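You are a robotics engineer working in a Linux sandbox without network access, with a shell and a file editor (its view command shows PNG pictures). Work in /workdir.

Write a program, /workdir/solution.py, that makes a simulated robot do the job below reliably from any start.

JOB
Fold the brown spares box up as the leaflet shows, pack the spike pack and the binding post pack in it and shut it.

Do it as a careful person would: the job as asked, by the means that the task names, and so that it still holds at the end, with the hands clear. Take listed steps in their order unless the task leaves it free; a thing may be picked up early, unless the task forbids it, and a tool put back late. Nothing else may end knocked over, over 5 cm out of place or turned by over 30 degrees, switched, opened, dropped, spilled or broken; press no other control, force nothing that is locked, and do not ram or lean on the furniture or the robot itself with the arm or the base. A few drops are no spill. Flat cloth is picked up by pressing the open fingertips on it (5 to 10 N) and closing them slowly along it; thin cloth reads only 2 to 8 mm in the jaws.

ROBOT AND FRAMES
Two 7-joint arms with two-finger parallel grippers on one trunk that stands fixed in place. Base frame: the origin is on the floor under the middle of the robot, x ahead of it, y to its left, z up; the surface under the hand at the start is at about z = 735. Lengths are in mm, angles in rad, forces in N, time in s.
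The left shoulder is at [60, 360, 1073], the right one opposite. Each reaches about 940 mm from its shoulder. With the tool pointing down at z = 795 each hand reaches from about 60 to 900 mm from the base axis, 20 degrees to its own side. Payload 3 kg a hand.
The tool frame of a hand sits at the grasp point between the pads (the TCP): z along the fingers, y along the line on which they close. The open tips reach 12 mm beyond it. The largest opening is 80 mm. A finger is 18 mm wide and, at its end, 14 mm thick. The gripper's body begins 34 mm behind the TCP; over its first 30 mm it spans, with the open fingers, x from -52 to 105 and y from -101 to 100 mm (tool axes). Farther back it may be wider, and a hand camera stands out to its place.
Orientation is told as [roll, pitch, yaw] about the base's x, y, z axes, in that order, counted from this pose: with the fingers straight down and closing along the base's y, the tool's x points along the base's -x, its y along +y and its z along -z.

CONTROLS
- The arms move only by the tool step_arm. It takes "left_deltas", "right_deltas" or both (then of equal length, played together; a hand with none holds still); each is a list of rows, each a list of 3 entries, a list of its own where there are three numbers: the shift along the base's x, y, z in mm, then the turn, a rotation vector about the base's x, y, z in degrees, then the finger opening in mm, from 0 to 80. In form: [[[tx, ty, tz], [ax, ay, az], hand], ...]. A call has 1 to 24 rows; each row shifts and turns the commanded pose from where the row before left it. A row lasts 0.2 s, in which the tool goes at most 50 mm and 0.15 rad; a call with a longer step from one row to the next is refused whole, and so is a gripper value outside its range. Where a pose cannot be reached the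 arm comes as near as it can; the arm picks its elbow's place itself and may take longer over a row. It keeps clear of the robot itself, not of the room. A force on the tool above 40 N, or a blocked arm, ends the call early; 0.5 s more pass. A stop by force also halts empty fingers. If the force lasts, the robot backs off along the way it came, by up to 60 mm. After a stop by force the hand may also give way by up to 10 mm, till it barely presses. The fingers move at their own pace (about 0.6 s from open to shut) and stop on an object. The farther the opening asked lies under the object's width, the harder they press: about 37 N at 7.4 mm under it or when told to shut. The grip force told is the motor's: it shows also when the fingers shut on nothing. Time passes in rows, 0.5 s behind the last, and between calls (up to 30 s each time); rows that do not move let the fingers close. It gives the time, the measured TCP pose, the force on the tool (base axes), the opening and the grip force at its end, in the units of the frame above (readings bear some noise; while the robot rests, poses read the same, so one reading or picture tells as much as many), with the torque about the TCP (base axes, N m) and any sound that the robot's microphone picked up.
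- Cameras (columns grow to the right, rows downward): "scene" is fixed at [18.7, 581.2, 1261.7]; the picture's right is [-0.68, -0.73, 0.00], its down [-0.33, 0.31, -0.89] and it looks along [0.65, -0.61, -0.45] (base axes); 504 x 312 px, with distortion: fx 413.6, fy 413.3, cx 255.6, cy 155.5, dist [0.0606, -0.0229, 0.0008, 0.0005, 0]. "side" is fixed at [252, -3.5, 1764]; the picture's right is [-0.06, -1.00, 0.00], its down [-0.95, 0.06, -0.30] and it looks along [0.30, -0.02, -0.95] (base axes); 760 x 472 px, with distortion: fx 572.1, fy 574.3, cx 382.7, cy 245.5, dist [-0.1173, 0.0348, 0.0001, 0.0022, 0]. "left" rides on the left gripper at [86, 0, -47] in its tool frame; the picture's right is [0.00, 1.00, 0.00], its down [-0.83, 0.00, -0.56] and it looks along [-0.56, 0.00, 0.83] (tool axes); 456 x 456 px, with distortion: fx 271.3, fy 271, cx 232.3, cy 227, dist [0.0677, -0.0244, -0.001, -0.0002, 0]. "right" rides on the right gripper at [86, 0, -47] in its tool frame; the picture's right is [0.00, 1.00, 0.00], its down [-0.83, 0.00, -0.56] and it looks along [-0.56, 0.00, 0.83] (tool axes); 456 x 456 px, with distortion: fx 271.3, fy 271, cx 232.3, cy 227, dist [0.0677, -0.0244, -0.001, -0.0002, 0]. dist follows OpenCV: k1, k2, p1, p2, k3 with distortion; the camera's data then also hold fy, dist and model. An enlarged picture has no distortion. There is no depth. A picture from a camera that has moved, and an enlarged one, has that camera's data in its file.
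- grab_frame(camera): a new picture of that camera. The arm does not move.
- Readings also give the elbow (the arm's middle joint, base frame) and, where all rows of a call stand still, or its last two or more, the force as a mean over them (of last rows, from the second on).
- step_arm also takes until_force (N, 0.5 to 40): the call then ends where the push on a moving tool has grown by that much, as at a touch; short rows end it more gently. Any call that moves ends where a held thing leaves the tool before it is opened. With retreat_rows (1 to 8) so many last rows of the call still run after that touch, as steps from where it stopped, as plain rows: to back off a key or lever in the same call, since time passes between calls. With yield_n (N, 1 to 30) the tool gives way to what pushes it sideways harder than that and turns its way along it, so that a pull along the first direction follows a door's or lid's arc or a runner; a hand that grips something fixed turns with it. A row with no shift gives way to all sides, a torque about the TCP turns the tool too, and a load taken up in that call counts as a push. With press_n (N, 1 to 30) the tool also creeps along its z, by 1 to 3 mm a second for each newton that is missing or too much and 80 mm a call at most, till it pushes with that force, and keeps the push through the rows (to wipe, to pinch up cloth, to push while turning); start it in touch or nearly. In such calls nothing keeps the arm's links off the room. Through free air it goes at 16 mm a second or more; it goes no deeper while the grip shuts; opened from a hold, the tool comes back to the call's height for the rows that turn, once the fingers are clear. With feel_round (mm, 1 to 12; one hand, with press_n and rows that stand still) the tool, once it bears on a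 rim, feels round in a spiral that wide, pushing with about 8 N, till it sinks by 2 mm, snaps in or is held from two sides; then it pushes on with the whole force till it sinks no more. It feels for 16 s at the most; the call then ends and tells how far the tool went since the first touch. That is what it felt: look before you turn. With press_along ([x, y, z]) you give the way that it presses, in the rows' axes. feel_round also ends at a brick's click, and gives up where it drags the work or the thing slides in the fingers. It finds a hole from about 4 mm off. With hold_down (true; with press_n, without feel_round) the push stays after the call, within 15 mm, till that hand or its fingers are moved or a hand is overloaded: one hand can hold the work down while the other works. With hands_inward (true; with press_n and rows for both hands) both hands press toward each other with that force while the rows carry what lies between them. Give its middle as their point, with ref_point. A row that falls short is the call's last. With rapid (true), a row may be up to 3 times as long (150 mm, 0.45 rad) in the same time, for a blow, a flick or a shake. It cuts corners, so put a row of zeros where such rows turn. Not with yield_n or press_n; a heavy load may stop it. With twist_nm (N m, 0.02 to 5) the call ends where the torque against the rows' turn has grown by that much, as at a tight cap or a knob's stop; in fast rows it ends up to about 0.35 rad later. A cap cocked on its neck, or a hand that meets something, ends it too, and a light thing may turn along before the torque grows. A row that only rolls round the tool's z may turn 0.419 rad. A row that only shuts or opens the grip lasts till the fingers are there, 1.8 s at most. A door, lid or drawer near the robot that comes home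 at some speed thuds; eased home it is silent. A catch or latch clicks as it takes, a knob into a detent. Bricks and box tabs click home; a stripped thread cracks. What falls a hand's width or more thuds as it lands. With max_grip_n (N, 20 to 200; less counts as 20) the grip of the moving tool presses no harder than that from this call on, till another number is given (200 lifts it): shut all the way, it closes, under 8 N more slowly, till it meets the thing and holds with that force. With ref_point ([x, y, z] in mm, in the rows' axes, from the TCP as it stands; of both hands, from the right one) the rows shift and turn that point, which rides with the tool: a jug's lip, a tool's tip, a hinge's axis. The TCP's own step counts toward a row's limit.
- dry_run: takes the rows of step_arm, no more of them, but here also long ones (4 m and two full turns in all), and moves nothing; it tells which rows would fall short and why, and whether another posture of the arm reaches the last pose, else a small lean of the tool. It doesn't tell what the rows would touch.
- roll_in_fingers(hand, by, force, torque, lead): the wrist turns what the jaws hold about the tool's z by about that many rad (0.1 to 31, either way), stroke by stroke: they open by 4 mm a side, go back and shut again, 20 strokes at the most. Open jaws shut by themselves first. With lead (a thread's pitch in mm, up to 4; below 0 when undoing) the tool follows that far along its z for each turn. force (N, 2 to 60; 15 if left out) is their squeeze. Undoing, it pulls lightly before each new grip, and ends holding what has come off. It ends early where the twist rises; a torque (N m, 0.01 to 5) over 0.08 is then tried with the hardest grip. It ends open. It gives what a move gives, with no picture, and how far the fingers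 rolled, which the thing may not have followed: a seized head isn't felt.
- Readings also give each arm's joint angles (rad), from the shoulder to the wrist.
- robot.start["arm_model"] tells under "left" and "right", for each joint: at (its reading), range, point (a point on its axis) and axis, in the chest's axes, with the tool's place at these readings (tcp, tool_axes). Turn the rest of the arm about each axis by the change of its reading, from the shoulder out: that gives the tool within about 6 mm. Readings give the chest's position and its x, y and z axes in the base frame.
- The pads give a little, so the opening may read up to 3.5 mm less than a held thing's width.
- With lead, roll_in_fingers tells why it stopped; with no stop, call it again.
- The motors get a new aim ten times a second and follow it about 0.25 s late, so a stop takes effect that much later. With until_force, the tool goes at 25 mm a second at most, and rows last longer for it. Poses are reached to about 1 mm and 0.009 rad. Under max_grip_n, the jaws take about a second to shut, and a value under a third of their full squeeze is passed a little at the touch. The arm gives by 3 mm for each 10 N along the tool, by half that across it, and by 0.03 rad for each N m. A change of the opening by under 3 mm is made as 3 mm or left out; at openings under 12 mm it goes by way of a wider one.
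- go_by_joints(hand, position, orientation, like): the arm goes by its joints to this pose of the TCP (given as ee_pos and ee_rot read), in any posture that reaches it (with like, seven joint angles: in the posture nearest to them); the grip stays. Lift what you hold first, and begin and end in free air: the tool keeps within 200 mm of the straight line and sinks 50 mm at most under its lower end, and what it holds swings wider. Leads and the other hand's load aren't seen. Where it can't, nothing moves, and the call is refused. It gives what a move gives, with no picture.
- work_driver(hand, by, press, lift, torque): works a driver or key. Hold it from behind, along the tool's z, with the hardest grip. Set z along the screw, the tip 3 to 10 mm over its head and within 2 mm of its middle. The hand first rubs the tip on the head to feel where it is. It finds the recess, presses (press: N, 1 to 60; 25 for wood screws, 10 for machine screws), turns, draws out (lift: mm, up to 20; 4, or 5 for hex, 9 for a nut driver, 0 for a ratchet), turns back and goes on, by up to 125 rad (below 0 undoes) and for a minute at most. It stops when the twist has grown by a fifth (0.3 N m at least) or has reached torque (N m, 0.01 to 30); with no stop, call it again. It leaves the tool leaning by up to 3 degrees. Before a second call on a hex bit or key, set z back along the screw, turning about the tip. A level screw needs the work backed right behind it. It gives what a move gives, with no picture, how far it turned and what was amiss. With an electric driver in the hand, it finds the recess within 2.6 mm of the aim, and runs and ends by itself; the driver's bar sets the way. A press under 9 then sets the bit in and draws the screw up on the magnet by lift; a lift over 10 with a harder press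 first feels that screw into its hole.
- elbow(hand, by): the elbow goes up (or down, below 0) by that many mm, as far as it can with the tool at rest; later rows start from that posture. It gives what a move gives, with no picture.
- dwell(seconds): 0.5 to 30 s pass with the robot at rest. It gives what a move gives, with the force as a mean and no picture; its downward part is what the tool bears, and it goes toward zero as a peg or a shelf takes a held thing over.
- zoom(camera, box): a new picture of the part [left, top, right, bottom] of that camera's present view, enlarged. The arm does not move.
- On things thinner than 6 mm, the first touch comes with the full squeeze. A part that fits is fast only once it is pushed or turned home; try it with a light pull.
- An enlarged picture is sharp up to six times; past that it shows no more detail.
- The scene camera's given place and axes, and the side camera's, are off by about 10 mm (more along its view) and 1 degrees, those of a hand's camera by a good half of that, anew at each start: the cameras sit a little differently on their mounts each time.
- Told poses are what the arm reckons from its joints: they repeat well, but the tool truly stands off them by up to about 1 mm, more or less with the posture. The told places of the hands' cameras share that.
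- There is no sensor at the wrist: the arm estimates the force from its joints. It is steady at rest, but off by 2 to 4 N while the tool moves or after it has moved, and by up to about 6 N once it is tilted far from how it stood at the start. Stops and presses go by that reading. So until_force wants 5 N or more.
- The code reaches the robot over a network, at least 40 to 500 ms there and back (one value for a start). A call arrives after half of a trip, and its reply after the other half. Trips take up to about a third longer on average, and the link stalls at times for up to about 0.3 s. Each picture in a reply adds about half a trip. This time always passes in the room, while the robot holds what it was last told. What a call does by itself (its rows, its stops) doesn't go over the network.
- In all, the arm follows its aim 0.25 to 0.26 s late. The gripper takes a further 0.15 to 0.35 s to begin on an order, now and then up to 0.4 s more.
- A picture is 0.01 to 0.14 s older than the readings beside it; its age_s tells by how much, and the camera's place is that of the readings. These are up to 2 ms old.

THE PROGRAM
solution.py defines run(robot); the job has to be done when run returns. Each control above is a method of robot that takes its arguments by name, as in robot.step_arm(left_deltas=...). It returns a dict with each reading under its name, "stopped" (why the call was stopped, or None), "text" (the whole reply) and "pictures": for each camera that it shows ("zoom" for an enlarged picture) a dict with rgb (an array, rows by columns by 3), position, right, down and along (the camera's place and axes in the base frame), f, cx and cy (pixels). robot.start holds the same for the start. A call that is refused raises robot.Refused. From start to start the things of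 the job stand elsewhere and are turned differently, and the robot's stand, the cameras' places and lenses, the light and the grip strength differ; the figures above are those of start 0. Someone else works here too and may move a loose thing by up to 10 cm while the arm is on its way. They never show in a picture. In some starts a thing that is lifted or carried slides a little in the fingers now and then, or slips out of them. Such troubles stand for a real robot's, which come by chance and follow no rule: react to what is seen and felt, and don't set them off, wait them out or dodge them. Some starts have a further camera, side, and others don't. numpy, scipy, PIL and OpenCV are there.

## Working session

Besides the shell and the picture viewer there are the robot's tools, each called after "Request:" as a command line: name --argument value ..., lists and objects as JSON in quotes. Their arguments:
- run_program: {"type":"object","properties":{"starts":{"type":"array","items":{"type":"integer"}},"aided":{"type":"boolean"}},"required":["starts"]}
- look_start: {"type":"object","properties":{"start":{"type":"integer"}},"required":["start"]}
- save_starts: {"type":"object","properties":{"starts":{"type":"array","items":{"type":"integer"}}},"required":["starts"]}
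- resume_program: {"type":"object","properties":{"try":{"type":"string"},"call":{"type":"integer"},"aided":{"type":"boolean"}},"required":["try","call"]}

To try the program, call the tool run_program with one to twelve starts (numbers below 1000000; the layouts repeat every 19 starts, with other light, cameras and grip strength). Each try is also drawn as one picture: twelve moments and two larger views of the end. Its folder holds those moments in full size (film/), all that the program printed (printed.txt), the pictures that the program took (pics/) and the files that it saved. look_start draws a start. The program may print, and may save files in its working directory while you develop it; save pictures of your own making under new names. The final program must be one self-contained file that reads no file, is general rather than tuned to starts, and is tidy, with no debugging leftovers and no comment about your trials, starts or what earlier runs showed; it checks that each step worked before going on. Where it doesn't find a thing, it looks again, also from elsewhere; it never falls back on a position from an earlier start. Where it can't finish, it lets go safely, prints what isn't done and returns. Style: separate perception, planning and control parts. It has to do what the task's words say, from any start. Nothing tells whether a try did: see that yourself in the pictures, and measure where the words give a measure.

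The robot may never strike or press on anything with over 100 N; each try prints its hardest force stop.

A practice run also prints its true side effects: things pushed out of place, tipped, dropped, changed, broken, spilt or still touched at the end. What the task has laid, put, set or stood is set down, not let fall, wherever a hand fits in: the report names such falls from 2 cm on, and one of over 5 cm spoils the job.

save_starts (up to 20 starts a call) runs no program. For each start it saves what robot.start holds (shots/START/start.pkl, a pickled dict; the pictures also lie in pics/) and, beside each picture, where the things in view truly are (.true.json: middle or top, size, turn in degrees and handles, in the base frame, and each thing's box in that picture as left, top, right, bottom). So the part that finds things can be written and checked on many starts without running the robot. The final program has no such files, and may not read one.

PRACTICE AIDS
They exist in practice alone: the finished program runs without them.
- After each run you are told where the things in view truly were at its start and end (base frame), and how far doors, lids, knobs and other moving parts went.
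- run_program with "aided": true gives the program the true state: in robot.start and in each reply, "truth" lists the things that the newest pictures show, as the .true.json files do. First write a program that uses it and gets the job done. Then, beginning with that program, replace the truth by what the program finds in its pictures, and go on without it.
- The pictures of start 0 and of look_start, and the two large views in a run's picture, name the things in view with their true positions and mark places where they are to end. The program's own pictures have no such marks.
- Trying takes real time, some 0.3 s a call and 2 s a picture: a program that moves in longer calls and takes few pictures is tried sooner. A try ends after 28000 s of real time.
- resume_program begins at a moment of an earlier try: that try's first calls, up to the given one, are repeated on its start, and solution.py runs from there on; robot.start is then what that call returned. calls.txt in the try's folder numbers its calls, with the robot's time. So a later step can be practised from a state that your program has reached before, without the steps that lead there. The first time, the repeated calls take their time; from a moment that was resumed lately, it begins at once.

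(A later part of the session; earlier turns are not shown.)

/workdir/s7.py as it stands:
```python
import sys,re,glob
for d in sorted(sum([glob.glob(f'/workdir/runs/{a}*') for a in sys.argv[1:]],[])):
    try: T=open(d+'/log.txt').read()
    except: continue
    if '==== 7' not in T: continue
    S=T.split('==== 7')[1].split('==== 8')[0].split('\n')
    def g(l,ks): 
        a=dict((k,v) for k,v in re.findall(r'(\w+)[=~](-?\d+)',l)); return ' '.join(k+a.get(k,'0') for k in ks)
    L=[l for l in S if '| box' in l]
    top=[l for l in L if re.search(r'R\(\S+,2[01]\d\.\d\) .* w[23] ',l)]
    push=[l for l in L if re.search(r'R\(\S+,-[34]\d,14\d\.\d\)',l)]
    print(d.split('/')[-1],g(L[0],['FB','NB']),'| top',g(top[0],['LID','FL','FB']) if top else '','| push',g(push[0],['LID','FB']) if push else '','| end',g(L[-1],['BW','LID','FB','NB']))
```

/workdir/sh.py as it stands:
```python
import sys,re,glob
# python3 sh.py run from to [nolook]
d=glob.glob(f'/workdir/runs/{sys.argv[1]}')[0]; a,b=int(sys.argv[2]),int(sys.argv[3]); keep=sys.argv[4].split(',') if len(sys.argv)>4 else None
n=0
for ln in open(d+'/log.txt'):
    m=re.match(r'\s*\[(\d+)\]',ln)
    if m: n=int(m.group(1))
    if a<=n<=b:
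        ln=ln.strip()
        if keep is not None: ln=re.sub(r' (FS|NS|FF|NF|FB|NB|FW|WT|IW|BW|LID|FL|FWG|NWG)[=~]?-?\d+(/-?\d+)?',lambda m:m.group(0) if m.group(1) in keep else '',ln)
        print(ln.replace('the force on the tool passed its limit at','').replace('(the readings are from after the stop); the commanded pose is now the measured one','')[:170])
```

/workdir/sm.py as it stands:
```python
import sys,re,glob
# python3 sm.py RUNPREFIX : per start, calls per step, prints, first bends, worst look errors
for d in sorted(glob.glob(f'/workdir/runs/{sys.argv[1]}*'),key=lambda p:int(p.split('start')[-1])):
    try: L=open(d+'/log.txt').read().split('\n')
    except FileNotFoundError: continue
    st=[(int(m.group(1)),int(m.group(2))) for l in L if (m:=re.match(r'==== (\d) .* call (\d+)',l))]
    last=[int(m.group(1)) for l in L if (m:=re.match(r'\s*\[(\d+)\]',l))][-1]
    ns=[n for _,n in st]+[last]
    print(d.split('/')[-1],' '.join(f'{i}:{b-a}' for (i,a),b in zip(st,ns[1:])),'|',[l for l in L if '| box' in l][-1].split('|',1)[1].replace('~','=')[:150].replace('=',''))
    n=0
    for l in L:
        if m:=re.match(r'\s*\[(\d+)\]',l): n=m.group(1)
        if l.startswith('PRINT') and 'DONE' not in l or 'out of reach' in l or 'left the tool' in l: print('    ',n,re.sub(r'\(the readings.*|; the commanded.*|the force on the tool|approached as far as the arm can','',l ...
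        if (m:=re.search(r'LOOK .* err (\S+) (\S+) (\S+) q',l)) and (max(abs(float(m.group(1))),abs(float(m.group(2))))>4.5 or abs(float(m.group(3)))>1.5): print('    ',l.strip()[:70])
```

Request:
run_program --starts '[11,19,23,25,35,36,37]' --aided true

```text
start 11: the program ran to its end; ended at 785 s after 399 calls; force stops 0; side effects: none; picture: runs/074_start11/film.png
truly, at the start (base frame, mm): brown spares box middle [625.0, -142.0, 736.0], turned 165.0 degrees; spike pack middle [806.0, 79.0, 746.0], turned 94.0 degrees; brown spares box inside top [625.0, -143.0, 738.0], turned 165.0 degrees; binding post pack middle [793.0, 228.0, 746.0], turned 111.0 degrees; brown spares box back wall middle [596.0, -250.0, 736.0], turned to -0.0 degrees (shut 90.0, open 0.0); oak diffuser block middle [630.0, 395.0, 760.0], turned -85.0 degrees; brown spares box right back ear middle [483.0, -220.0, 736.0], turned to 0.0 degrees (shut 90.0, open 0.0); brown spares box right side middle [512.0, -112.0, 736.0], turned to 0.0 degrees (shut 90.0, open 0.0); brown spares box lid middle [569.0, -354.0, 736.0], turned to 0.0 degrees (shut 90.0, open 0.0); cherry diffuser block middle [755.0, 395.0, 775.0], turned -86.0 degrees; brown spares box left back ear middle [710.0, -280.0, 736.0], turned to 0.0 degrees (shut 90.0, open 0.0); oak diffuser block middle [630.0, 475.0, 780.0], turned -90.0 degrees; brown spares box right lid wing middle [465.0, -330.0, 736.0], turned to 0.0 degrees (shut 90.0, open 0.0); brown spares box left side middle [738.0, -172.0, 736.0], turned to 0.0 degrees (shut 90.0, open 0.0); brown spares box front wall middle [654.0, -33.0, 736.0], turned to -0.0 degrees (shut 90.0, open 0.0); brown spares box right front ear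 middle [540.0, -3.0, 736.0], turned to -0.0 degrees (shut 90.0, open 0.0)
truly, at the end (base frame, mm): brown spares box middle [589.0, -58.0, 736.0], turned 179.0 degrees; spike pack middle [557.0, -96.0, 749.0], turned 89.0 degrees; brown spares box inside top [589.0, -60.0, 738.0], turned 179.0 degrees; binding post pack middle [621.0, -37.0, 749.0], turned 89.0 degrees; brown spares box right front ear middle [527.0, 26.0, 762.0], turned to 89.6 degrees (shut 90.0, open 0.0); brown spares box wall top middle [590.0, 25.0, 788.0], turned to 88.7 degrees (shut 90.0, open 0.0); brown spares box right side middle [497.0, -57.0, 762.0], turned to 89.6 degrees (shut 90.0, open 0.0); brown spares box right lid wing middle [503.0, -62.0, 765.0], turned to 93.9 degrees (shut 90.0, open 0.0); brown spares box front wall middle [590.0, 29.0, 762.0], turned to 89.4 degrees (shut 90.0, open 0.0); brown spares box inner wall middle [590.0, 21.0, 763.0], turned to 90.5 degrees (shut 90.0, open 0.0); brown spares box lid flap middle [590.0, 17.0, 760.0], turned to 85.3 degrees (shut 90.0, open 0.0); brown spares box lid middle [589.0, -65.0, 784.0], turned to 94.4 degrees (shut 90.0, open 0.0); brown spares box left front ear middle [652.0, 25.0, 762.0], turned to 89.6 degrees (shut 90.0, open 0.0); brown spares box right back ear middle [525.0, -141.0, 762.0], turned to 89.5 degrees (shut 90.0, open 0.0); brown spares box back wall middle [588.0, -146.0, 762.0], turned to 87.7 degrees (shut 90.0, open 0.0); brown spares box left lid wing middle [673.0, -64.0, 765.0], turned to 97.3 degrees (shut 90.0, open 0.0)
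truly, parts that move: brown spares box back wall turns from 90 (shut) to 0 (open) degrees: -0 at the start, -1.6 to 90.5 on the way, 87.7 at the end; brown spares box right back ear turns from 90 (shut) to 0 (open) degrees: 0 at the start, -69.9 to 147.6 on the way, 89.5 at the end; brown spares box right side turns from 90 (shut) to 0 (open) degrees: 0 at the start, -0.1 to 159.8 on the way, 89.6 at the end; brown spares box lid turns from 90 (shut) to 0 (open) degrees: 0 at the start, -0.6 to 94.4 on the way, 94.4 at the end; brown spares box left back ear turns from 90 (shut) to 0 (open) degrees: 0 at the start, -47.8 to 150.1 on the way, 89.5 at the end; brown spares box right lid wing turns from 90 (shut) to 0 (open) degrees: 0 at the start, 0 to 162 on the way, 93.9 at the end; brown spares box left side turns from 90 (shut) to 0 (open) degrees: 0 at the start, 0 to 153.6 on the way, 89.7 at the end; brown spares box front wall turns from 90 (shut) to 0 (open) degrees: -0 at the start, -1.1 to 90.6 on the way, 89.4 at the end
DONE 780.3

start 19: the program ran to its end; ended at 1088 s after 511 calls; force stops 0; side effects: none; picture: runs/074_start19/film.png
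truly, at the start (base frame, mm): brown spares box middle [650.0, -81.0, 736.0], turned 177.0 degrees; spike pack middle [758.0, 241.0, 746.0], turned 121.0 degrees; brown spares box inside top [650.0, -83.0, 738.0], turned 177.0 degrees; binding post pack middle [526.0, 225.0, 746.0], turned 145.0 degrees; brown spares box right back ear middle [526.0, -186.0, 736.0], turned to 0.0 degrees (shut 90.0, open 0.0); brown spares box right lid wing middle [530.0, -297.0, 736.0], turned to 0.0 degrees (shut 90.0, open 0.0); brown spares box back wall middle [643.0, -193.0, 736.0], turned to -0.0 degrees (shut 90.0, open 0.0); brown spares box lid middle [637.0, -300.0, 736.0], turned to 0.0 degrees (shut 90.0, open 0.0); brown spares box right side middle [533.0, -74.0, 736.0], turned to 0.0 degrees (shut 90.0, open 0.0); brown spares box lid flap middle [630.0, -402.0, 736.0], turned to 0.0 degrees (shut 90.0, open 0.0); brown spares box left back ear middle [760.0, -200.0, 736.0], turned to 0.0 degrees (shut 90.0, open 0.0); brown spares box left lid wing middle [743.0, -310.0, 736.0], turned to 0.0 degrees (shut 90.0, open 0.0); brown spares box left side middle [767.0, -88.0, 736.0], turned to 0.0 degrees (shut 90.0, open 0.0); brown spares box right front ear middle [540.0, 38.0, 736.0], turned to -0.0 degrees (shut 90.0, open 0.0); brown spares box front wall middle [656.0, 31.0, 736.0], turned to -0.0 degrees (shut 90.0, open 0.0); leaflet middle [885.0, -306.0, 868.0], turned -94.0 degrees
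truly, at the end (base frame, mm): brown spares box middle [599.0, -125.0, 736.0], turned -180.0 degrees; spike pack middle [567.0, -126.0, 749.0], turned 73.0 degrees; brown spares box inside top [599.0, -127.0, 738.0], turned -180.0 degrees; binding post pack middle [631.0, -99.0, 749.0], turned 90.0 degrees; brown spares box right front ear middle [536.0, -42.0, 763.0], turned to 89.9 degrees (shut 90.0, open 0.0); brown spares box wall top middle [599.0, -42.0, 788.0], turned to 79.4 degrees (shut 90.0, open 0.0); brown spares box right side middle [507.0, -125.0, 762.0], turned to 88.6 degrees (shut 90.0, open 0.0); brown spares box inner wall middle [599.0, -45.0, 764.0], turned to 99.6 degrees (shut 90.0, open 0.0); brown spares box front wall middle [599.0, -38.0, 762.0], turned to 89.6 degrees (shut 90.0, open 0.0); brown spares box left front ear middle [662.0, -42.0, 763.0], turned to 89.9 degrees (shut 90.0, open 0.0); brown spares box right lid wing middle [515.0, -240.0, 833.0], turned to 98.1 degrees (shut 90.0, open 0.0); brown spares box right back ear middle [535.0, -202.0, 763.0], turned to 103.6 degrees (shut 90.0, open 0.0); brown spares box lid flap middle [599.0, -240.0, 923.0], turned to 55.2 degrees (shut 90.0, open 0.0); brown spares box left side middle [691.0, -125.0, 762.0], turned to 88.6 degrees (shut 90.0, open 0.0); brown spares box lid middle [599.0, -259.0, 830.0], turned to 77.5 degrees (shut 90.0, open 0.0); brown spares box back wall middle [599.0, -237.0, 743.0], turned to 13.8 degrees (shut 90.0, open 0.0)
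truly, parts that move: brown spares box right back ear turns from 90 (shut) to 0 (open) degrees: 0 at the start, -70.8 to 172 on the way, 103.6 at the end; brown spares box right lid wing turns from 90 (shut) to 0 (open) degrees: 0 at the start, 0 to 164.7 on the way, 98.1 at the end; brown spares box back wall turns from 90 (shut) to 0 (open) degrees: -0 at the start, -1.5 to 49.2 on the way, 13.8 at the end; brown spares box lid turns from 90 (shut) to 0 (open) degrees: 0 at the start, -0.5 to 127.8 on the way, 77.5 at the end; brown spares box right side turns from 90 (shut) to 0 (open) degrees: 0 at the start, 0 to 160.1 on the way, 88.6 at the end; brown spares box lid flap turns from 90 (shut) to 0 (open) degrees: 0 at the start, 0 to 94.9 on the way, 55.2 at the end; brown spares box left back ear turns from 90 (shut) to 0 (open) degrees: 0 at the start, -40.7 to 172 on the way, 103.7 at the end; brown spares box left lid wing turns from 90 (shut) to 0 (open) degrees: 0 at the start, 0 to 160.2 on the way, 95.4 at the end
FAILED in 9 shut the lid: shutting the lid: no success in 6 tries

start 23: the program ran to its end; ended at 755 s after 372 calls; force stops 0; side effects: none; picture: runs/074_start23/film.png
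truly, at the start (base frame, mm): brown spares box middle [514.0, -275.0, 736.0], turned 151.0 degrees; spike pack middle [533.0, 135.0, 746.0], turned -153.0 degrees; brown spares box inside top [513.0, -277.0, 738.0], turned 151.0 degrees; binding post pack middle [560.0, 38.0, 746.0], turned 142.0 degrees; leaflet middle [811.0, -50.0, 868.0], turned 90.0 degrees; cherry diffuser block middle [605.0, 345.0, 775.0], turned -86.0 degrees; brown spares box back wall middle [459.0, -374.0, 736.0], turned to -0.0 degrees (shut 90.0, open 0.0); brown spares box left back ear middle [562.0, -430.0, 736.0], turned to 0.0 degrees (shut 90.0, open 0.0); brown spares box left side middle [616.0, -332.0, 736.0], turned to 0.0 degrees (shut 90.0, open 0.0); brown spares box lid middle [408.0, -467.0, 736.0], turned to 0.0 degrees (shut 90.0, open 0.0); brown spares box left lid wing middle [500.0, -522.0, 736.0], turned to 0.0 degrees (shut 90.0, open 0.0); brown spares box right back ear middle [357.0, -317.0, 736.0], turned to 0.0 degrees (shut 90.0, open 0.0); brown spares box right side middle [411.0, -219.0, 736.0], turned to 0.0 degrees (shut 90.0, open 0.0); brown spares box front wall middle [568.0, -177.0, 736.0], turned to -0.0 degrees (shut 90.0, open 0.0); brown spares box left front ear middle [670.0, -234.0, 736.0], turned to -0.0 degrees (shut 90.0, open 0.0); brown spares box inner wall middle [596.0, -127.0, 736.0], turned to -0.0 degrees (shut 90.0, open 0.0)
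truly, at the end (base frame, mm): brown spares box middle [490.0, -136.0, 736.0], turned 180.0 degrees; spike pack middle [459.0, -171.0, 749.0], turned 91.0 degrees; brown spares box inside top [490.0, -137.0, 738.0], turned 180.0 degrees; binding post pack middle [520.0, -116.0, 749.0], turned 90.0 degrees; brown spares box right front ear middle [428.0, -52.0, 762.0], turned to 89.6 degrees (shut 90.0, open 0.0); brown spares box wall top middle [490.0, -52.0, 788.0], turned to 88.3 degrees (shut 90.0, open 0.0); brown spares box right side middle [399.0, -136.0, 762.0], turned to 89.8 degrees (shut 90.0, open 0.0); brown spares box right lid wing middle [404.0, -140.0, 765.0], turned to 90.4 degrees (shut 90.0, open 0.0); brown spares box front wall middle [490.0, -49.0, 762.0], turned to 89.4 degrees (shut 90.0, open 0.0); brown spares box inner wall middle [490.0, -56.0, 763.0], turned to 90.9 degrees (shut 90.0, open 0.0); brown spares box lid flap middle [490.0, -60.0, 760.0], turned to 85.3 degrees (shut 90.0, open 0.0); brown spares box lid middle [490.0, -143.0, 785.0], turned to 94.4 degrees (shut 90.0, open 0.0); brown spares box left front ear middle [553.0, -52.0, 762.0], turned to 89.6 degrees (shut 90.0, open 0.0); brown spares box back wall middle [490.0, -223.0, 762.0], turned to 87.7 degrees (shut 90.0, open 0.0); brown spares box left lid wing middle [576.0, -140.0, 765.0], turned to 93.4 degrees (shut 90.0, open 0.0); brown spares box left side middle [582.0, -136.0, 762.0], turned to 89.8 degrees (shut 90.0, open 0.0)
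truly, parts that move: brown spares box back wall turns from 90 (shut) to 0 (open) degrees: -0 at the start, -1.6 to 90.5 on the way, 87.7 at the end; brown spares box left back ear turns from 90 (shut) to 0 (open) degrees: 0 at the start, -49.8 to 150.6 on the way, 89.5 at the end; brown spares box left side turns from 90 (shut) to 0 (open) degrees: 0 at the start, 0 to 154.1 on the way, 89.8 at the end; brown spares box lid turns from 90 (shut) to 0 (open) degrees: 0 at the start, -0.6 to 94.4 on the way, 94.4 at the end; brown spares box left lid wing turns from 90 (shut) to 0 (open) degrees: 0 at the start, 0 to 162.4 on the way, 93.4 at the end; brown spares box right back ear turns from 90 (shut) to 0 (open) degrees: 0 at the start, -67.2 to 149.6 on the way, 89.5 at the end; brown spares box right side turns from 90 (shut) to 0 (open) degrees: 0 at the start, 0 to 159.1 on the way, 89.8 at the end; brown spares box front wall turns from 90 (shut) to 0 (open) degrees: -0 at the start, -0.8 to 90.6 on the way, 89.4 at the end
DONE 749.9

start 25: the program ran to its end; ended at 34 s after 27 calls; force stops 0; side effects: none; picture: runs/074_start25/film.png
truly, at the start (base frame, mm): brown spares box middle [590.0, -136.0, 736.0], turned 179.0 degrees; spike pack middle [610.0, 122.0, 746.0], turned -73.0 degrees; brown spares box inside top [590.0, -137.0, 738.0], turned 179.0 degrees; binding post pack middle [762.0, 206.0, 746.0], turned 168.0 degrees; brown spares box right side middle [472.0, -134.0, 736.0], turned to -0.0 degrees (shut 90.0, open 0.0); brown spares box right back ear middle [471.0, -246.0, 736.0], turned to 0.0 degrees (shut 90.0, open 0.0); oak diffuser block middle [630.0, 445.0, 760.0], turned -85.0 degrees; brown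 spares box back wall middle [588.0, -248.0, 736.0], turned to -0.0 degrees (shut 90.0, open 0.0); brown spares box right front ear middle [474.0, -21.0, 736.0], turned to -0.0 degrees (shut 90.0, open 0.0); brown spares box right lid wing middle [479.0, -356.0, 736.0], turned to 0.0 degrees (shut 90.0, open 0.0); cherry diffuser block middle [755.0, 445.0, 775.0], turned -86.0 degrees; oak diffuser block middle [630.0, 525.0, 780.0], turned -90.0 degrees; brown spares box lid middle [586.0, -355.0, 736.0], turned to 0.0 degrees (shut 90.0, open 0.0); brown spares box front wall middle [591.0, -23.0, 736.0], turned to -0.0 degrees (shut 90.0, open 0.0); brown spares box wall top middle [592.0, 6.0, 736.0], turned to -0.0 degrees (shut 90.0, open 0.0); brown spares box left side middle [707.0, -137.0, 736.0], turned to 0.0 degrees (shut 90.0, open 0.0)
truly, at the end (base frame, mm): brown spares box middle [590.0, -136.0, 736.0], turned 179.0 degrees; spike pack middle [610.0, 122.0, 746.0], turned -73.0 degrees; brown spares box inside top [590.0, -137.0, 738.0], turned 179.0 degrees; binding post pack middle [762.0, 206.0, 746.0], turned 168.0 degrees; brown spares box wall top middle [592.0, 6.0, 736.0], turned to -0.0 degrees (shut 90.0, open 0.0); brown spares box front wall middle [591.0, -23.0, 736.0], turned to -0.0 degrees (shut 90.0, open 0.0); brown spares box inner wall middle [592.0, 34.0, 736.0], turned to -0.0 degrees (shut 90.0, open 0.0); brown spares box right front ear middle [474.0, -21.0, 736.0], turned to -0.0 degrees (shut 90.0, open 0.0); brown spares box lid middle [586.0, -355.0, 736.0], turned to 0.0 degrees (shut 90.0, open 0.0); brown spares box right side middle [472.0, -134.0, 736.0], turned to -0.0 degrees (shut 90.0, open 0.0); brown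 spares box left front ear middle [708.0, -25.0, 736.0], turned to -0.0 degrees (shut 90.0, open 0.0); brown spares box lid flap middle [585.0, -457.0, 736.0], turned to 0.0 degrees (shut 90.0, open 0.0); brown spares box right lid wing middle [479.0, -356.0, 736.0], turned to 0.0 degrees (shut 90.0, open 0.0); brown spares box left lid wing middle [693.0, -360.0, 736.0], turned to 0.0 degrees (shut 90.0, open 0.0); brown spares box back wall middle [588.0, -248.0, 736.0], turned to -0.0 degrees (shut 90.0, open 0.0); brown spares box left side middle [707.0, -137.0, 736.0], turned to 0.0 degrees (shut 90.0, open 0.0)
truly, parts that move: brown spares box right side turns from 90 (shut) to 0 (open) degrees: -0 at the start, -0 to -0 on the way, -0 at the end; brown spares box right back ear turns from 90 (shut) to 0 (open) degrees: 0 at the start, 0 to 0 on the way, 0 at the end; brown spares box back wall turns from 90 (shut) to 0 (open) degrees: -0 at the start, -0 to -0 on the way, -0 at the end; brown spares box right front ear turns from 90 (shut) to 0 (open) degrees: -0 at the start, -0 to -0 on the way, -0 at the end; brown spares box right lid wing turns from 90 (shut) to 0 (open) degrees: 0 at the start, 0 to 0 on the way, 0 at the end; brown spares box lid turns from 90 (shut) to 0 (open) degrees: 0 at the start, 0 to 0 on the way, 0 at the end; brown spares box front wall turns from 90 (shut) to 0 (open) degrees: -0 at the start, -0 to -0 on the way, -0 at the end; brown spares box wall top turns from 90 (shut) to 0 (open) degrees: -0 at the start, -0 to -0 on the way, -0 at the end
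FAILED in 0 find the blank: the blank was not found

start 35: the program ran to its end; ended at 826 s after 377 calls; force stops 0; side effects: none; picture: runs/074_start35/film.png
truly, at the start (base frame, mm): brown spares box middle [587.0, -109.0, 736.0], turned -177.0 degrees; spike pack middle [449.0, 266.0, 746.0], turned 14.0 degrees; brown spares box inside top [587.0, -110.0, 738.0], turned -177.0 degrees; binding post pack middle [653.0, 179.0, 746.0], turned 167.0 degrees; oak diffuser block middle [530.0, 495.0, 760.0], turned -85.0 degrees; cherry diffuser block middle [655.0, 495.0, 775.0], turned -86.0 degrees; brown spares box right side middle [470.0, -114.0, 736.0], turned to 0.0 degrees (shut 90.0, open 0.0); brown spares box right back ear middle [475.0, -226.0, 736.0], turned to 0.0 degrees (shut 90.0, open 0.0); brown spares box back wall middle [592.0, -221.0, 736.0], turned to -0.0 degrees (shut 90.0, open 0.0); oak diffuser block middle [530.0, 575.0, 780.0], turned -90.0 degrees; brown spares box right front ear middle [465.0, -2.0, 736.0], turned to -0.0 degrees (shut 90.0, open 0.0); brown spares box right lid wing middle [490.0, -336.0, 736.0], turned to 0.0 degrees (shut 90.0, open 0.0); brown spares box front wall middle [582.0, 3.0, 736.0], turned to -0.0 degrees (shut 90.0, open 0.0); brown spares box lid middle [597.0, -328.0, 736.0], turned to 0.0 degrees (shut 90.0, open 0.0); walnut diffuser block middle [655.0, 575.0, 765.0], turned -89.0 degrees; brown spares box wall top middle [581.0, 32.0, 736.0], turned to -0.0 degrees (shut 90.0, open 0.0)
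truly, at the end (base frame, mm): brown spares box middle [543.0, -95.0, 736.0], turned -179.0 degrees; spike pack middle [513.0, -132.0, 749.0], turned -90.0 degrees; brown spares box inside top [543.0, -97.0, 738.0], turned -179.0 degrees; binding post pack middle [574.0, -75.0, 749.0], turned 91.0 degrees; brown spares box right front ear middle [480.0, -13.0, 762.0], turned to 89.6 degrees (shut 90.0, open 0.0); brown spares box wall top middle [542.0, -12.0, 788.0], turned to 88.1 degrees (shut 90.0, open 0.0); brown spares box right side middle [452.0, -97.0, 762.0], turned to 90.0 degrees (shut 90.0, open 0.0); brown spares box right lid wing middle [458.0, -101.0, 764.0], turned to 94.2 degrees (shut 90.0, open 0.0); brown spares box front wall middle [542.0, -9.0, 762.0], turned to 89.4 degrees (shut 90.0, open 0.0); brown spares box inner wall middle [542.0, -16.0, 763.0], turned to 91.1 degrees (shut 90.0, open 0.0); brown spares box lid flap middle [542.0, -20.0, 760.0], turned to 85.3 degrees (shut 90.0, open 0.0); brown spares box lid middle [543.0, -102.0, 784.0], turned to 94.5 degrees (shut 90.0, open 0.0); brown spares box left front ear middle [604.0, -11.0, 762.0], turned to 89.6 degrees (shut 90.0, open 0.0); brown spares box right back ear middle [481.0, -180.0, 762.0], turned to 89.5 degrees (shut 90.0, open 0.0); brown spares box back wall middle [544.0, -183.0, 762.0], turned to 87.7 degrees (shut 90.0, open 0.0); brown spares box left lid wing middle [628.0, -99.0, 765.0], turned to 96.1 degrees (shut 90.0, open 0.0)
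truly, parts that move: brown spares box right side turns from 90 (shut) to 0 (open) degrees: 0 at the start, 0 to 160 on the way, 90 at the end; brown spares box right back ear turns from 90 (shut) to 0 (open) degrees: 0 at the start, -70.5 to 149.5 on the way, 89.5 at the end; brown spares box back wall turns from 90 (shut) to 0 (open) degrees: -0 at the start, -1 to 90.5 on the way, 87.7 at the end; brown spares box right front ear turns from 90 (shut) to 0 (open) degrees: -0 at the start, -70.1 to 143.5 on the way, 89.6 at the end; brown spares box right lid wing turns from 90 (shut) to 0 (open) degrees: 0 at the start, 0 to 164.7 on the way, 94.2 at the end; brown spares box front wall turns from 90 (shut) to 0 (open) degrees: -0 at the start, -0.6 to 90.6 on the way, 89.4 at the end; brown spares box lid turns from 90 (shut) to 0 (open) degrees: 0 at the start, -0.1 to 94.5 on the way, 94.5 at the end; brown spares box wall top turns from 90 (shut) to 0 (open) degrees: -0 at the start, -1 to 98.2 on the way, 88.1 at the end
DONE 820.5

start 36: the program ran to its end; ended at 801 s after 413 calls; force stops 0; side effects: none; picture: runs/074_start36/film.png
truly, at the start (base frame, mm): brown spares box middle [498.0, -148.0, 736.0], turned 175.0 degrees; spike pack middle [663.0, 117.0, 746.0], turned 39.0 degrees; brown spares box inside top [498.0, -149.0, 738.0], turned 175.0 degrees; binding post pack middle [524.0, 103.0, 746.0], turned -177.0 degrees; brown spares box left lid wing middle [586.0, -378.0, 736.0], turned to 0.0 degrees (shut 90.0, open 0.0); brown spares box left back ear middle [605.0, -269.0, 736.0], turned to 0.0 degrees (shut 90.0, open 0.0); brown spares box lid middle [479.0, -366.0, 736.0], turned to 0.0 degrees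 (shut 90.0, open 0.0); brown spares box back wall middle [488.0, -259.0, 736.0], turned to -0.0 degrees (shut 90.0, open 0.0); brown spares box left side middle [615.0, -157.0, 736.0], turned to 0.0 degrees (shut 90.0, open 0.0); brown spares box lid flap middle [471.0, -468.0, 736.0], turned to 0.0 degrees (shut 90.0, open 0.0); brown spares box right lid wing middle [373.0, -360.0, 736.0], turned to 0.0 degrees (shut 90.0, open 0.0); leaflet middle [868.0, -452.0, 868.0], turned -89.0 degrees; brown spares box right back ear middle [372.0, -249.0, 736.0], turned to 0.0 degrees (shut 90.0, open 0.0); cherry diffuser block middle [655.0, 395.0, 775.0], turned -86.0 degrees; brown spares box right side middle [381.0, -138.0, 736.0], turned to -0.0 degrees (shut 90.0, open 0.0); brown spares box left front ear middle [624.0, -45.0, 736.0], turned to -0.0 degrees (shut 90.0, open 0.0)
truly, at the end (base frame, mm): brown spares box middle [545.0, -97.0, 736.0], turned 179.0 degrees; spike pack middle [513.0, -133.0, 749.0], turned -91.0 degrees; brown spares box inside top [544.0, -99.0, 738.0], turned 179.0 degrees; binding post pack middle [575.0, -77.0, 749.0], turned 89.0 degrees; brown spares box right front ear middle [483.0, -13.0, 762.0], turned to 89.6 degrees (shut 90.0, open 0.0); brown spares box wall top middle [546.0, -14.0, 788.0], turned to 89.2 degrees (shut 90.0, open 0.0); brown spares box right side middle [453.0, -96.0, 762.0], turned to 90.0 degrees (shut 90.0, open 0.0); brown spares box right lid wing middle [460.0, -101.0, 765.0], turned to 96.1 degrees (shut 90.0, open 0.0); brown spares box front wall middle [546.0, -11.0, 762.0], turned to 89.4 degrees (shut 90.0, open 0.0); brown spares box inner wall middle [546.0, -18.0, 762.0], turned to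 90.0 degrees (shut 90.0, open 0.0); brown spares box lid flap middle [546.0, -22.0, 760.0], turned to 85.3 degrees (shut 90.0, open 0.0); brown spares box lid middle [544.0, -104.0, 784.0], turned to 94.4 degrees (shut 90.0, open 0.0); brown spares box left front ear middle [608.0, -15.0, 762.0], turned to 89.6 degrees (shut 90.0, open 0.0); brown spares box back wall middle [543.0, -185.0, 762.0], turned to 87.7 degrees (shut 90.0, open 0.0); brown spares box left lid wing middle [630.0, -103.0, 765.0], turned to 94.3 degrees (shut 90.0, open 0.0); brown spares box left side middle [636.0, -99.0, 762.0], turned to 90.1 degrees (shut 90.0, open 0.0)
truly, parts that move: brown spares box left lid wing turns from 90 (shut) to 0 (open) degrees: 0 at the start, 0 to 162.9 on the way, 94.3 at the end; brown spares box left back ear turns from 90 (shut) to 0 (open) degrees: 0 at the start, -53.1 to 152.2 on the way, 89.5 at the end; brown spares box lid turns from 90 (shut) to 0 (open) degrees: 0 at the start, -0.5 to 94.4 on the way, 94.4 at the end; brown spares box back wall turns from 90 (shut) to 0 (open) degrees: -0 at the start, -1.4 to 90.5 on the way, 87.7 at the end; brown spares box left side turns from 90 (shut) to 0 (open) degrees: 0 at the start, 0 to 155.2 on the way, 90.1 at the end; brown spares box lid flap turns from 90 (shut) to 0 (open) degrees: 0 at the start, 0 to 111.9 on the way, 85.3 at the end; brown spares box right lid wing turns from 90 (shut) to 0 (open) degrees: 0 at the start, 0 to 163.7 on the way, 96.1 at the end; brown spares box right back ear turns from 90 (shut) to 0 (open) degrees: 0 at the start, -68.4 to 150.5 on the way, 89.5 at the end
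DONE 795.9

start 37: the program ran to its end; ended at 969 s after 434 calls; force stops 0; side effects: none; picture: runs/074_start37/film.png
truly, at the start (base frame, mm): brown spares box middle [682.0, -202.0, 736.0], turned -176.0 degrees; spike pack middle [712.0, 129.0, 746.0], turned 34.0 degrees; brown spares box inside top [682.0, -204.0, 738.0], turned -176.0 degrees; binding post pack middle [576.0, 70.0, 746.0], turned -38.0 degrees; oak diffuser block middle [630.0, 345.0, 760.0], turned -85.0 degrees; oak diffuser block middle [630.0, 425.0, 780.0], turned -90.0 degrees; brown spares box right back ear middle [572.0, -321.0, 736.0], turned to 0.0 degrees (shut 90.0, open 0.0); cherry diffuser block middle [755.0, 345.0, 775.0], turned -86.0 degrees; brown spares box right lid wing middle [590.0, -431.0, 736.0], turned to 0.0 degrees (shut 90.0, open 0.0); brown spares box right side middle [565.0, -210.0, 736.0], turned to 0.0 degrees (shut 90.0, open 0.0); brown spares box inner wall middle [670.0, -33.0, 736.0], turned to -0.0 degrees (shut 90.0, open 0.0); brown spares box back wall middle [689.0, -314.0, 736.0], turned to -0.0 degrees (shut 90.0, open 0.0); brown spares box right front ear middle [557.0, -98.0, 736.0], turned to -0.0 degrees (shut 90.0, open 0.0); brown spares box wall top middle [672.0, -61.0, 736.0], turned to -0.0 degrees (shut 90.0, open 0.0); walnut diffuser block middle [755.0, 425.0, 765.0], turned -89.0 degrees; brown spares box lid middle [696.0, -421.0, 736.0], turned to 0.0 degrees (shut 90.0, open 0.0)
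truly, at the end (base frame, mm): brown spares box middle [586.0, -55.0, 736.0], turned -180.0 degrees; spike pack middle [557.0, -91.0, 749.0], turned -90.0 degrees; brown spares box inside top [586.0, -57.0, 738.0], turned -180.0 degrees; binding post pack middle [618.0, -33.0, 749.0], turned -90.0 degrees; brown spares box right front ear middle [523.0, 28.0, 762.0], turned to 89.6 degrees (shut 90.0, open 0.0); brown spares box wall top middle [586.0, 28.0, 788.0], turned to 84.0 degrees (shut 90.0, open 0.0); brown spares box right side middle [494.0, -56.0, 762.0], turned to 89.9 degrees (shut 90.0, open 0.0); brown spares box right lid wing middle [502.0, -60.0, 764.0], turned to 97.2 degrees (shut 90.0, open 0.0); brown spares box front wall middle [586.0, 32.0, 762.0], turned to 89.5 degrees (shut 90.0, open 0.0); brown spares box inner wall middle [586.0, 24.0, 763.0], turned to 95.1 degrees (shut 90.0, open 0.0); brown spares box lid flap middle [586.0, 20.0, 760.0], turned to 85.2 degrees (shut 90.0, open 0.0); brown spares box lid middle [586.0, -62.0, 784.0], turned to 94.6 degrees (shut 90.0, open 0.0); brown spares box left front ear middle [648.0, 28.0, 762.0], turned to 89.6 degrees (shut 90.0, open 0.0); brown spares box back wall middle [586.0, -143.0, 762.0], turned to 87.7 degrees (shut 90.0, open 0.0); brown spares box left lid wing middle [671.0, -59.0, 764.0], turned to 95.2 degrees (shut 90.0, open 0.0); brown spares box left side middle [678.0, -55.0, 762.0], turned to 90.0 degrees (shut 90.0, open 0.0)
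truly, parts that move: brown spares box right back ear turns from 90 (shut) to 0 (open) degrees: 0 at the start, -64.3 to 149.5 on the way, 89.5 at the end; brown spares box right lid wing turns from 90 (shut) to 0 (open) degrees: 0 at the start, 0 to 166.2 on the way, 97.2 at the end; brown spares box right side turns from 90 (shut) to 0 (open) degrees: 0 at the start, -0.2 to 158.1 on the way, 89.9 at the end; brown spares box inner wall turns from 90 (shut) to 0 (open) degrees: -0 at the start, -0.7 to 110.1 on the way, 95.1 at the end; brown spares box back wall turns from 90 (shut) to 0 (open) degrees: -0 at the start, -0.6 to 90.5 on the way, 87.7 at the end; brown spares box right front ear turns from 90 (shut) to 0 (open) degrees: -0 at the start, -64 to 145.4 on the way, 89.6 at the end; brown spares box wall top turns from 90 (shut) to 0 (open) degrees: -0 at the start, -0.3 to 98.4 on the way, 84 at the end; brown spares box lid turns from 90 (shut) to 0 (open) degrees: 0 at the start, -0.1 to 94.6 on the way, 94.6 at the end
DONE 963.0
```

```bash
cd /workdir; python3 sm.py 074; python3 s7.py 074
```

```text
074_start11 0:12 1:31 2:46 3:58 4:66 5:32 6:64 7:27 8:32 9:31 |  FS90 NS90 FF90 NF90 FB90 NB90 FW89 WT89 IW90 BW88 LID94 FL85 FWG97 NWG94 | box 589 -59 -0.8
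074_start19 0:12 1:14 2:46 3:59 4:63 5:32 6:49 7:28 8:32 9:176 |  FS89 NS89 FF90 NF90 FB104 NB104 FW90 WT79 IW100 BW14 LID78 FL55 FWG95 NWG98 | box 599 -125 0.0
     509 PRINT FAILED in 9 shut the lid: shutting the lid: no success in 6 tries
074_start23 0:12 1:15 2:47 3:59 4:68 5:32 6:48 7:28 8:32 9:31 |  FS90 NS90 FF90 NF90 FB90 NB90 FW89 WT88 IW91 BW88 LID94 FL85 FWG93 NWG90 | box 490 -136 0.0
     138 !! right hand out of reach, : row 1
     158 !! left hand out of reach, : row 4 (row 4: the arm would meet the other arm; short by 3.0 mm and 0.0 rad)
     198 !! left hand out of reach, : row 4 (row 4: the arm would meet the other arm; short by 7.0 mm and 0.14 rad)
074_start25 0:25 |   | box 590 -136 -0.9
     25 PRINT FAILED in 0 find the blank: the blank was not found
074_start35 0:12 1:14 2:46 3:59 4:63 5:28 6:64 7:28 8:32 9:31 |  FS90 NS90 FF90 NF90 FB90 NB90 FW89 WT88 IW91 BW88 LID94 FL85 FWG96 NWG94 | box 543 -96 0.8
074_start36 0:12 1:48 2:60 3:59 4:62 5:33 6:48 7:28 8:32 9:31 |  FS90 NS90 FF90 NF90 FB90 NB90 FW89 WT89 IW90 BW88 LID94 FL85 FWG94 NWG96 | box 545 -98 -1.0
074_start37 0:12 1:32 2:46 3:58 4:107 5:32 6:49 7:28 8:39 9:31 |  FS90 NS90 FF90 NF90 FB90 NB90 FW90 WT84 IW95 BW88 LID95 FL85 FWG95 NWG97 | box 586 -56 0.0
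074_start11 FB89 NB87 | top LID26 FL51 FB89 | push LID35 FB90 | end BW36 LID15 FB89 NB88
074_start19 FB88 NB89 | top LID46 FL48 FB88 | push LID78 FB151 | end BW24 LID41 FB90 NB89
074_start23 FB88 NB89 | top LID27 FL50 FB88 | push LID36 FB90 | end BW36 LID15 FB89 NB89
074_start35 FB87 NB88 | top LID27 FL51 FB87 | push LID35 FB90 | end BW36 LID15 FB87 NB89
074_start36 FB90 NB89 | top LID29 FL51 FB90 | push LID35 FB90 | end BW36 LID15 FB90 NB89
074_start37 FB89 NB88 | top LID27 FL51 FB89 | push LID35 FB90 | end BW37 LID15 FB90 NB88
```

```bash
cd /workdir && cat runs/074_start25/log.txt | cut -c1-150 | head -40; ls runs/074_start25/pics | head -40; python3 sh.py 074_start19 $(grep "==== 7" runs/074_start19/log.txt | awk '{print $NF}') $(grep "==== 8" runs/074_start19/log.txt | awk '{print $NF}') BW,LID,FL,FB,NB | cut -c1-140
```

```text
==== 0 find the blank call 0
    [1] 2s L(-174,323,269.9) F-0,-1,0 w80 g0 R(-167,-86,269.5) F-1,-0,-0 w80 g0 |  | box 590 -136 -0.9
    [4] 6s L(-35,255,269.5) F-0,0,0 w80 g0 R(-27,-166,271.3) F-1,-1,-0 w80 g0 |  | box 590 -136 -0.9
    [7] 10s L(-95,156,130.8) F-0,0,1 w80 g0 R(-63,-193,149.9) F-0,-1,0 w80 g0 |  | box 590 -136 -0.9
    [10] 15s L(-46,126,249.3) F-1,-0,0 w80 g0 R(-3,-143,119.2) F-0,-1,-0 w80 g0 |  | box 590 -136 -0.9
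    [13] 18s L(-46,137,130.1) F-0,1,0 w80 g0 R(-2,-219,189.5) F1,-0,1 w80 g0 |  | box 590 -136 -0.9
    [16] 22s L(-264,232,299.5) F1,0,0 w80 g0 R(-257,-188,299.8) F1,-2,1 w80 g0 |  | box 590 -136 -1.0
    [19] 26s L(-96,149,131.1) F-1,-0,1 w80 g0 R(-62,-201,150.6) F-1,-0,2 w80 g0 |  | box 590 -136 -0.9
    [22] 30s L(-45,119,249.5) F0,-1,0 w80 g0 R(-1,-151,120.1) F-1,-2,0 w80 g0 |  | box 590 -136 -0.9
    [25] 33s L(-44,130,130.1) F-0,1,0 w80 g0 R(-0,-224,189.8) F1,-0,-2 w80 g0 |  | box 590 -136 -0.9
PRINT FAILED in 0 find the blank: the blank was not found
000_left.json
000_left.png
000_right.json
000_right.png
000_scene.json
000_scene.png
000_side.json
000_side.png
002_left.json
002_left.png
003_right.json
003_right.png
006_left.json
006_left.png
007_right.json
007_right.png
009_left.json
009_left.png
010_right.json
010_right.png
013_left.json
013_left.png
014_right.json
014_right.png
016_left.json
016_left.png
017_right.json
017_right.png
020_left.json
020_left.png
021_right.json
021_right.png
023_left.json
023_left.png
024_right.json
024_right.png
027_left.json
027_left.png
028_right.json
028_right.png
[275] LOOK r at 595 -65 -0.6 err 0.4 -1.0 -0.0 q 0.99 0.99 FL55/55
[275] end of step at 595 -65 -0.6 err 0.4 -1.0 -0.0 q  FL55/55
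==== 7 raise the back wall call 275
[276] 622s L(0,-142,5.7) F1,-1,4 w80 g0 | FB=88 NB=89 FL=55 | box 594 -64 -0.5
[277] 623s L(-0,-141,89.4) F1,0,-0 w80 g0 | FB=88 NB=89 FL=55 | box 594 -64 -0.5
[278] 624s L(0,-141,90.9) F0,0,-0 w80 g0 | FB=88 NB=89 FL=55 | box 594 -64 -0.5
[279] 626s L(-0,81,130.7) F1,0,0 w40 g0 | FB~88 NB=89 FL=55 | box 594 -64 -0.5
[280] LOOK l at 595 -65 -0.6 err 0.7 -0.5 -0.1 q 0.99 FL55/55
[281] 629s L(2,83,63.5) F-1,1,2 w40 g0 | FB=88 NB~89 FL=55 | box 594 -64 -0.5
[282] 630s L(1,83,55.8) F-1,1,9 w40 g1 | FB=88 NB=89 FL=55 | box 594 -64 -0.5
[283] 634s R(2,-318,45.4) F-2,-1,1 w50 g0 | FB=88 NB~89 FL=55 | box 594 -64 -0.5
[284] 636s R(0,-306,19.2) F-1,-0,-1 w50 g0 | FB=88 NB~89 FL=55 | box 594 -64 -0.5
[285] 639s R(-1,-305,18.3) F-2,1,-0 w3 g21 | FB=88 NB~89 FL=74 | box 594 -64 -0.4
[286] 645s R(1,-203,187.0) F-2,-4,0 w3 g21 | FB=88 NB~89 LID=37 FL=52 | box 595 -64 -0.9
[287] 647s R(0,-160,210.2) F-1,-2,-1 w3 g21 | FB=88 NB~89 LID=46 FL=48 | box 595 -65 -0.9
[288] 652s L(0,86,55.6) F0,3,8 w40 g0 R(1,-159,210.1) F-1,-2,-1 w3 g21 | FB=88 NB~89 LID=46 FL=48 | box 595 -65 -0.9
[289] 656s R(0,-259,142.3) F-1,-2,0 w3 g20 | FB=88 NB~89 LID=25 FL=51 | box 594 -65 -0.7
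[290] 658s R(-0,-259,142.4) F-1,-3,0 w40 g0 | FB=88 NB~89 LID=22 FL=51 | box 594 -65 -0.7
[291] 659s R(0,-259,202.5) F-2,-1,-1 w40 g0 | FB=88 NB~89 LID=20 FL=51 | box 594 -65 -0.7
[292] 663s R(44,-314,76.0) F-3,-2,-0 w72 g0 | FB=88 NB~89 LID=20 FL=51 | box 594 -65 -0.7
[293] 669s R(45,-154,188.3) F-2,-2,-0 w72 g0 | FB=88 NB~89 LID=52 FL=51 | box 594 -65 -1.1
[294] 673s R(44,-36,144.0) F-1,-3,4 w72 g0 | FB=151 NB~89 LID=78 FL=51 | box 594 -65 -0.9
[295] 674s R(44,-36,143.9) F-1,-2,4 w72 g0 | FB=151 NB~89 LID=78 FL=51 | box 594 -65 -0.9
[296] 677s L(0,84,55.1) F0,1,6 w40 g0 R(44,-37,143.5) F-2,-2,3 w72 g0 | FB=151 NB~89 LID=78 FL=51 | box 594 -65 -0.9
[297] 682s R(45,-246,135.4) F0,-2,1 w72 g0 | FB=90 NB~89 LID=41 FL=51 | box 594 -65 -0.9
[298] 684s R(2,-368,270.2) F-3,0,-1 w72 g0 | FB=90 NB=89 BW=25 LID~41 FL=51 | box 594 -66 -0.9
[299] 687s L(0,85,55.1) F-1,1,-0 w64 g0 | FB=90 NB=89 BW=24 LID~41 FL=51 | box 594 -65 -0.6
[300] 688s L(0,85,91.0) F0,1,0 w64 g0 | FB=90 NB=89 BW=24 LID~41 FL=51 | box 594 -65 -0.6
[301] 689s L(0,85,110.6) F1,1,1 w64 g0 | FB=90 NB=89 BW=24 LID~41 FL=51 | box 594 -65 -0.6
[302] 691s L(-128,110,151.0) F-1,0,-0 w80 g0 | FB~90 NB=89 BW~24 LID=41 FL=51 | box 593 -65 -0.7
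[303] LOOK l at 595 -67 -0.7 err 1.1 -1.3 -0.0 q 0.88 0.89 BW28/24 LID34/41 FL55/51
[303] end of step at 595 -67 -0.7 err 1.1 -1.3 -0.0 q  BW28/24 LID34/41 FL55/51
==== 8 pack the two packs call 303
```

```bash
cd /workdir && cat off.py | head -40; cat mont.py; python3 mont.py 4 0.7 runs/074_start25/pics/002_left.png runs/074_start25/pics/003_right.png runs/074_start25/pics/006_left.png runs/074_start25/pics/007_right.png runs/074_start25/pics/009_left.png runs/074_start25/pics/010_right.png runs/074_start25/pics/013_left.png runs/074_start25/pics/014_right.png
```

```text
# offline access to a run's views
import pickle,glob,json,numpy as np,cv2
from PIL import Image
import core
from core import *
def load(run):
    d=glob.glob(f'/workdir/runs/{run}')[0]; return d,{m['n']:m for m in pickle.load(open(d+'/meta.pkl','rb'))}
def picfile(d,M,n):
    k=sorted(M).index(n); fs=sorted(f for f in glob.glob(d+'/pics/*_left.png')+glob.glob(d+'/pics/*_right.png') if not f.split('/')[-1].startswith('000'))
    fs.sort(key=lambda f:int(f.split('/')[-1].split('_')[0])); fs=fs[len(fs)-len(M):]
    return fs[k]
def getview(d,M,n):
    m=M[n]; f=picfile(d,M,n); pic=json.load(open(f[:-3]+'json')); pic['rgb']=np.array(Image.open(f).convert('RGB'))
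    c=Camera(); last=[x for x in M.values() if x['hand']==m['hand']][-1]; c.mount=last['mount']; c.cast=m['cast']
    v=View(c,pic,list(m['solids'])); v.rgb=pic['rgb']; return v
def save(ims,cols,f='/workdir/v/m.png'):
    while len(ims)%cols: ims.append(ims[0]*0)
    Image.fromarray(np.vstack([np.hstack(ims[i:i+cols]) for i in range(0,len(ims),cols)])).save(f)
import sys
from PIL import Image, ImageDraw
def mont(files,out,cols=2,scale=1.0,label=True):
    ims=[Image.open(f).convert('RGB') for f in files]
    ims=[im.resize((int(im.width*scale),int(im.height*scale)),Image.LANCZOS) for im in ims]
    w=max(i.width for i in ims);h=max(i.height for i in ims)
    rows=(len(ims)+cols-1)//cols
    W=Image.new('RGB',(w*cols,h*rows))
    for i,im in enumerate(ims):
        if label: ImageDraw.Draw(im).text((3,3),files[i].split('/')[-1],fill=(255,255,0))
        W.paste(im,((i%cols)*w,(i//cols)*h))
    W.save(out)
if __name__=='__main__':
    mont(sys.argv[3:],'/workdir/v/m.png',int(sys.argv[1]),float(sys.argv[2]))
```

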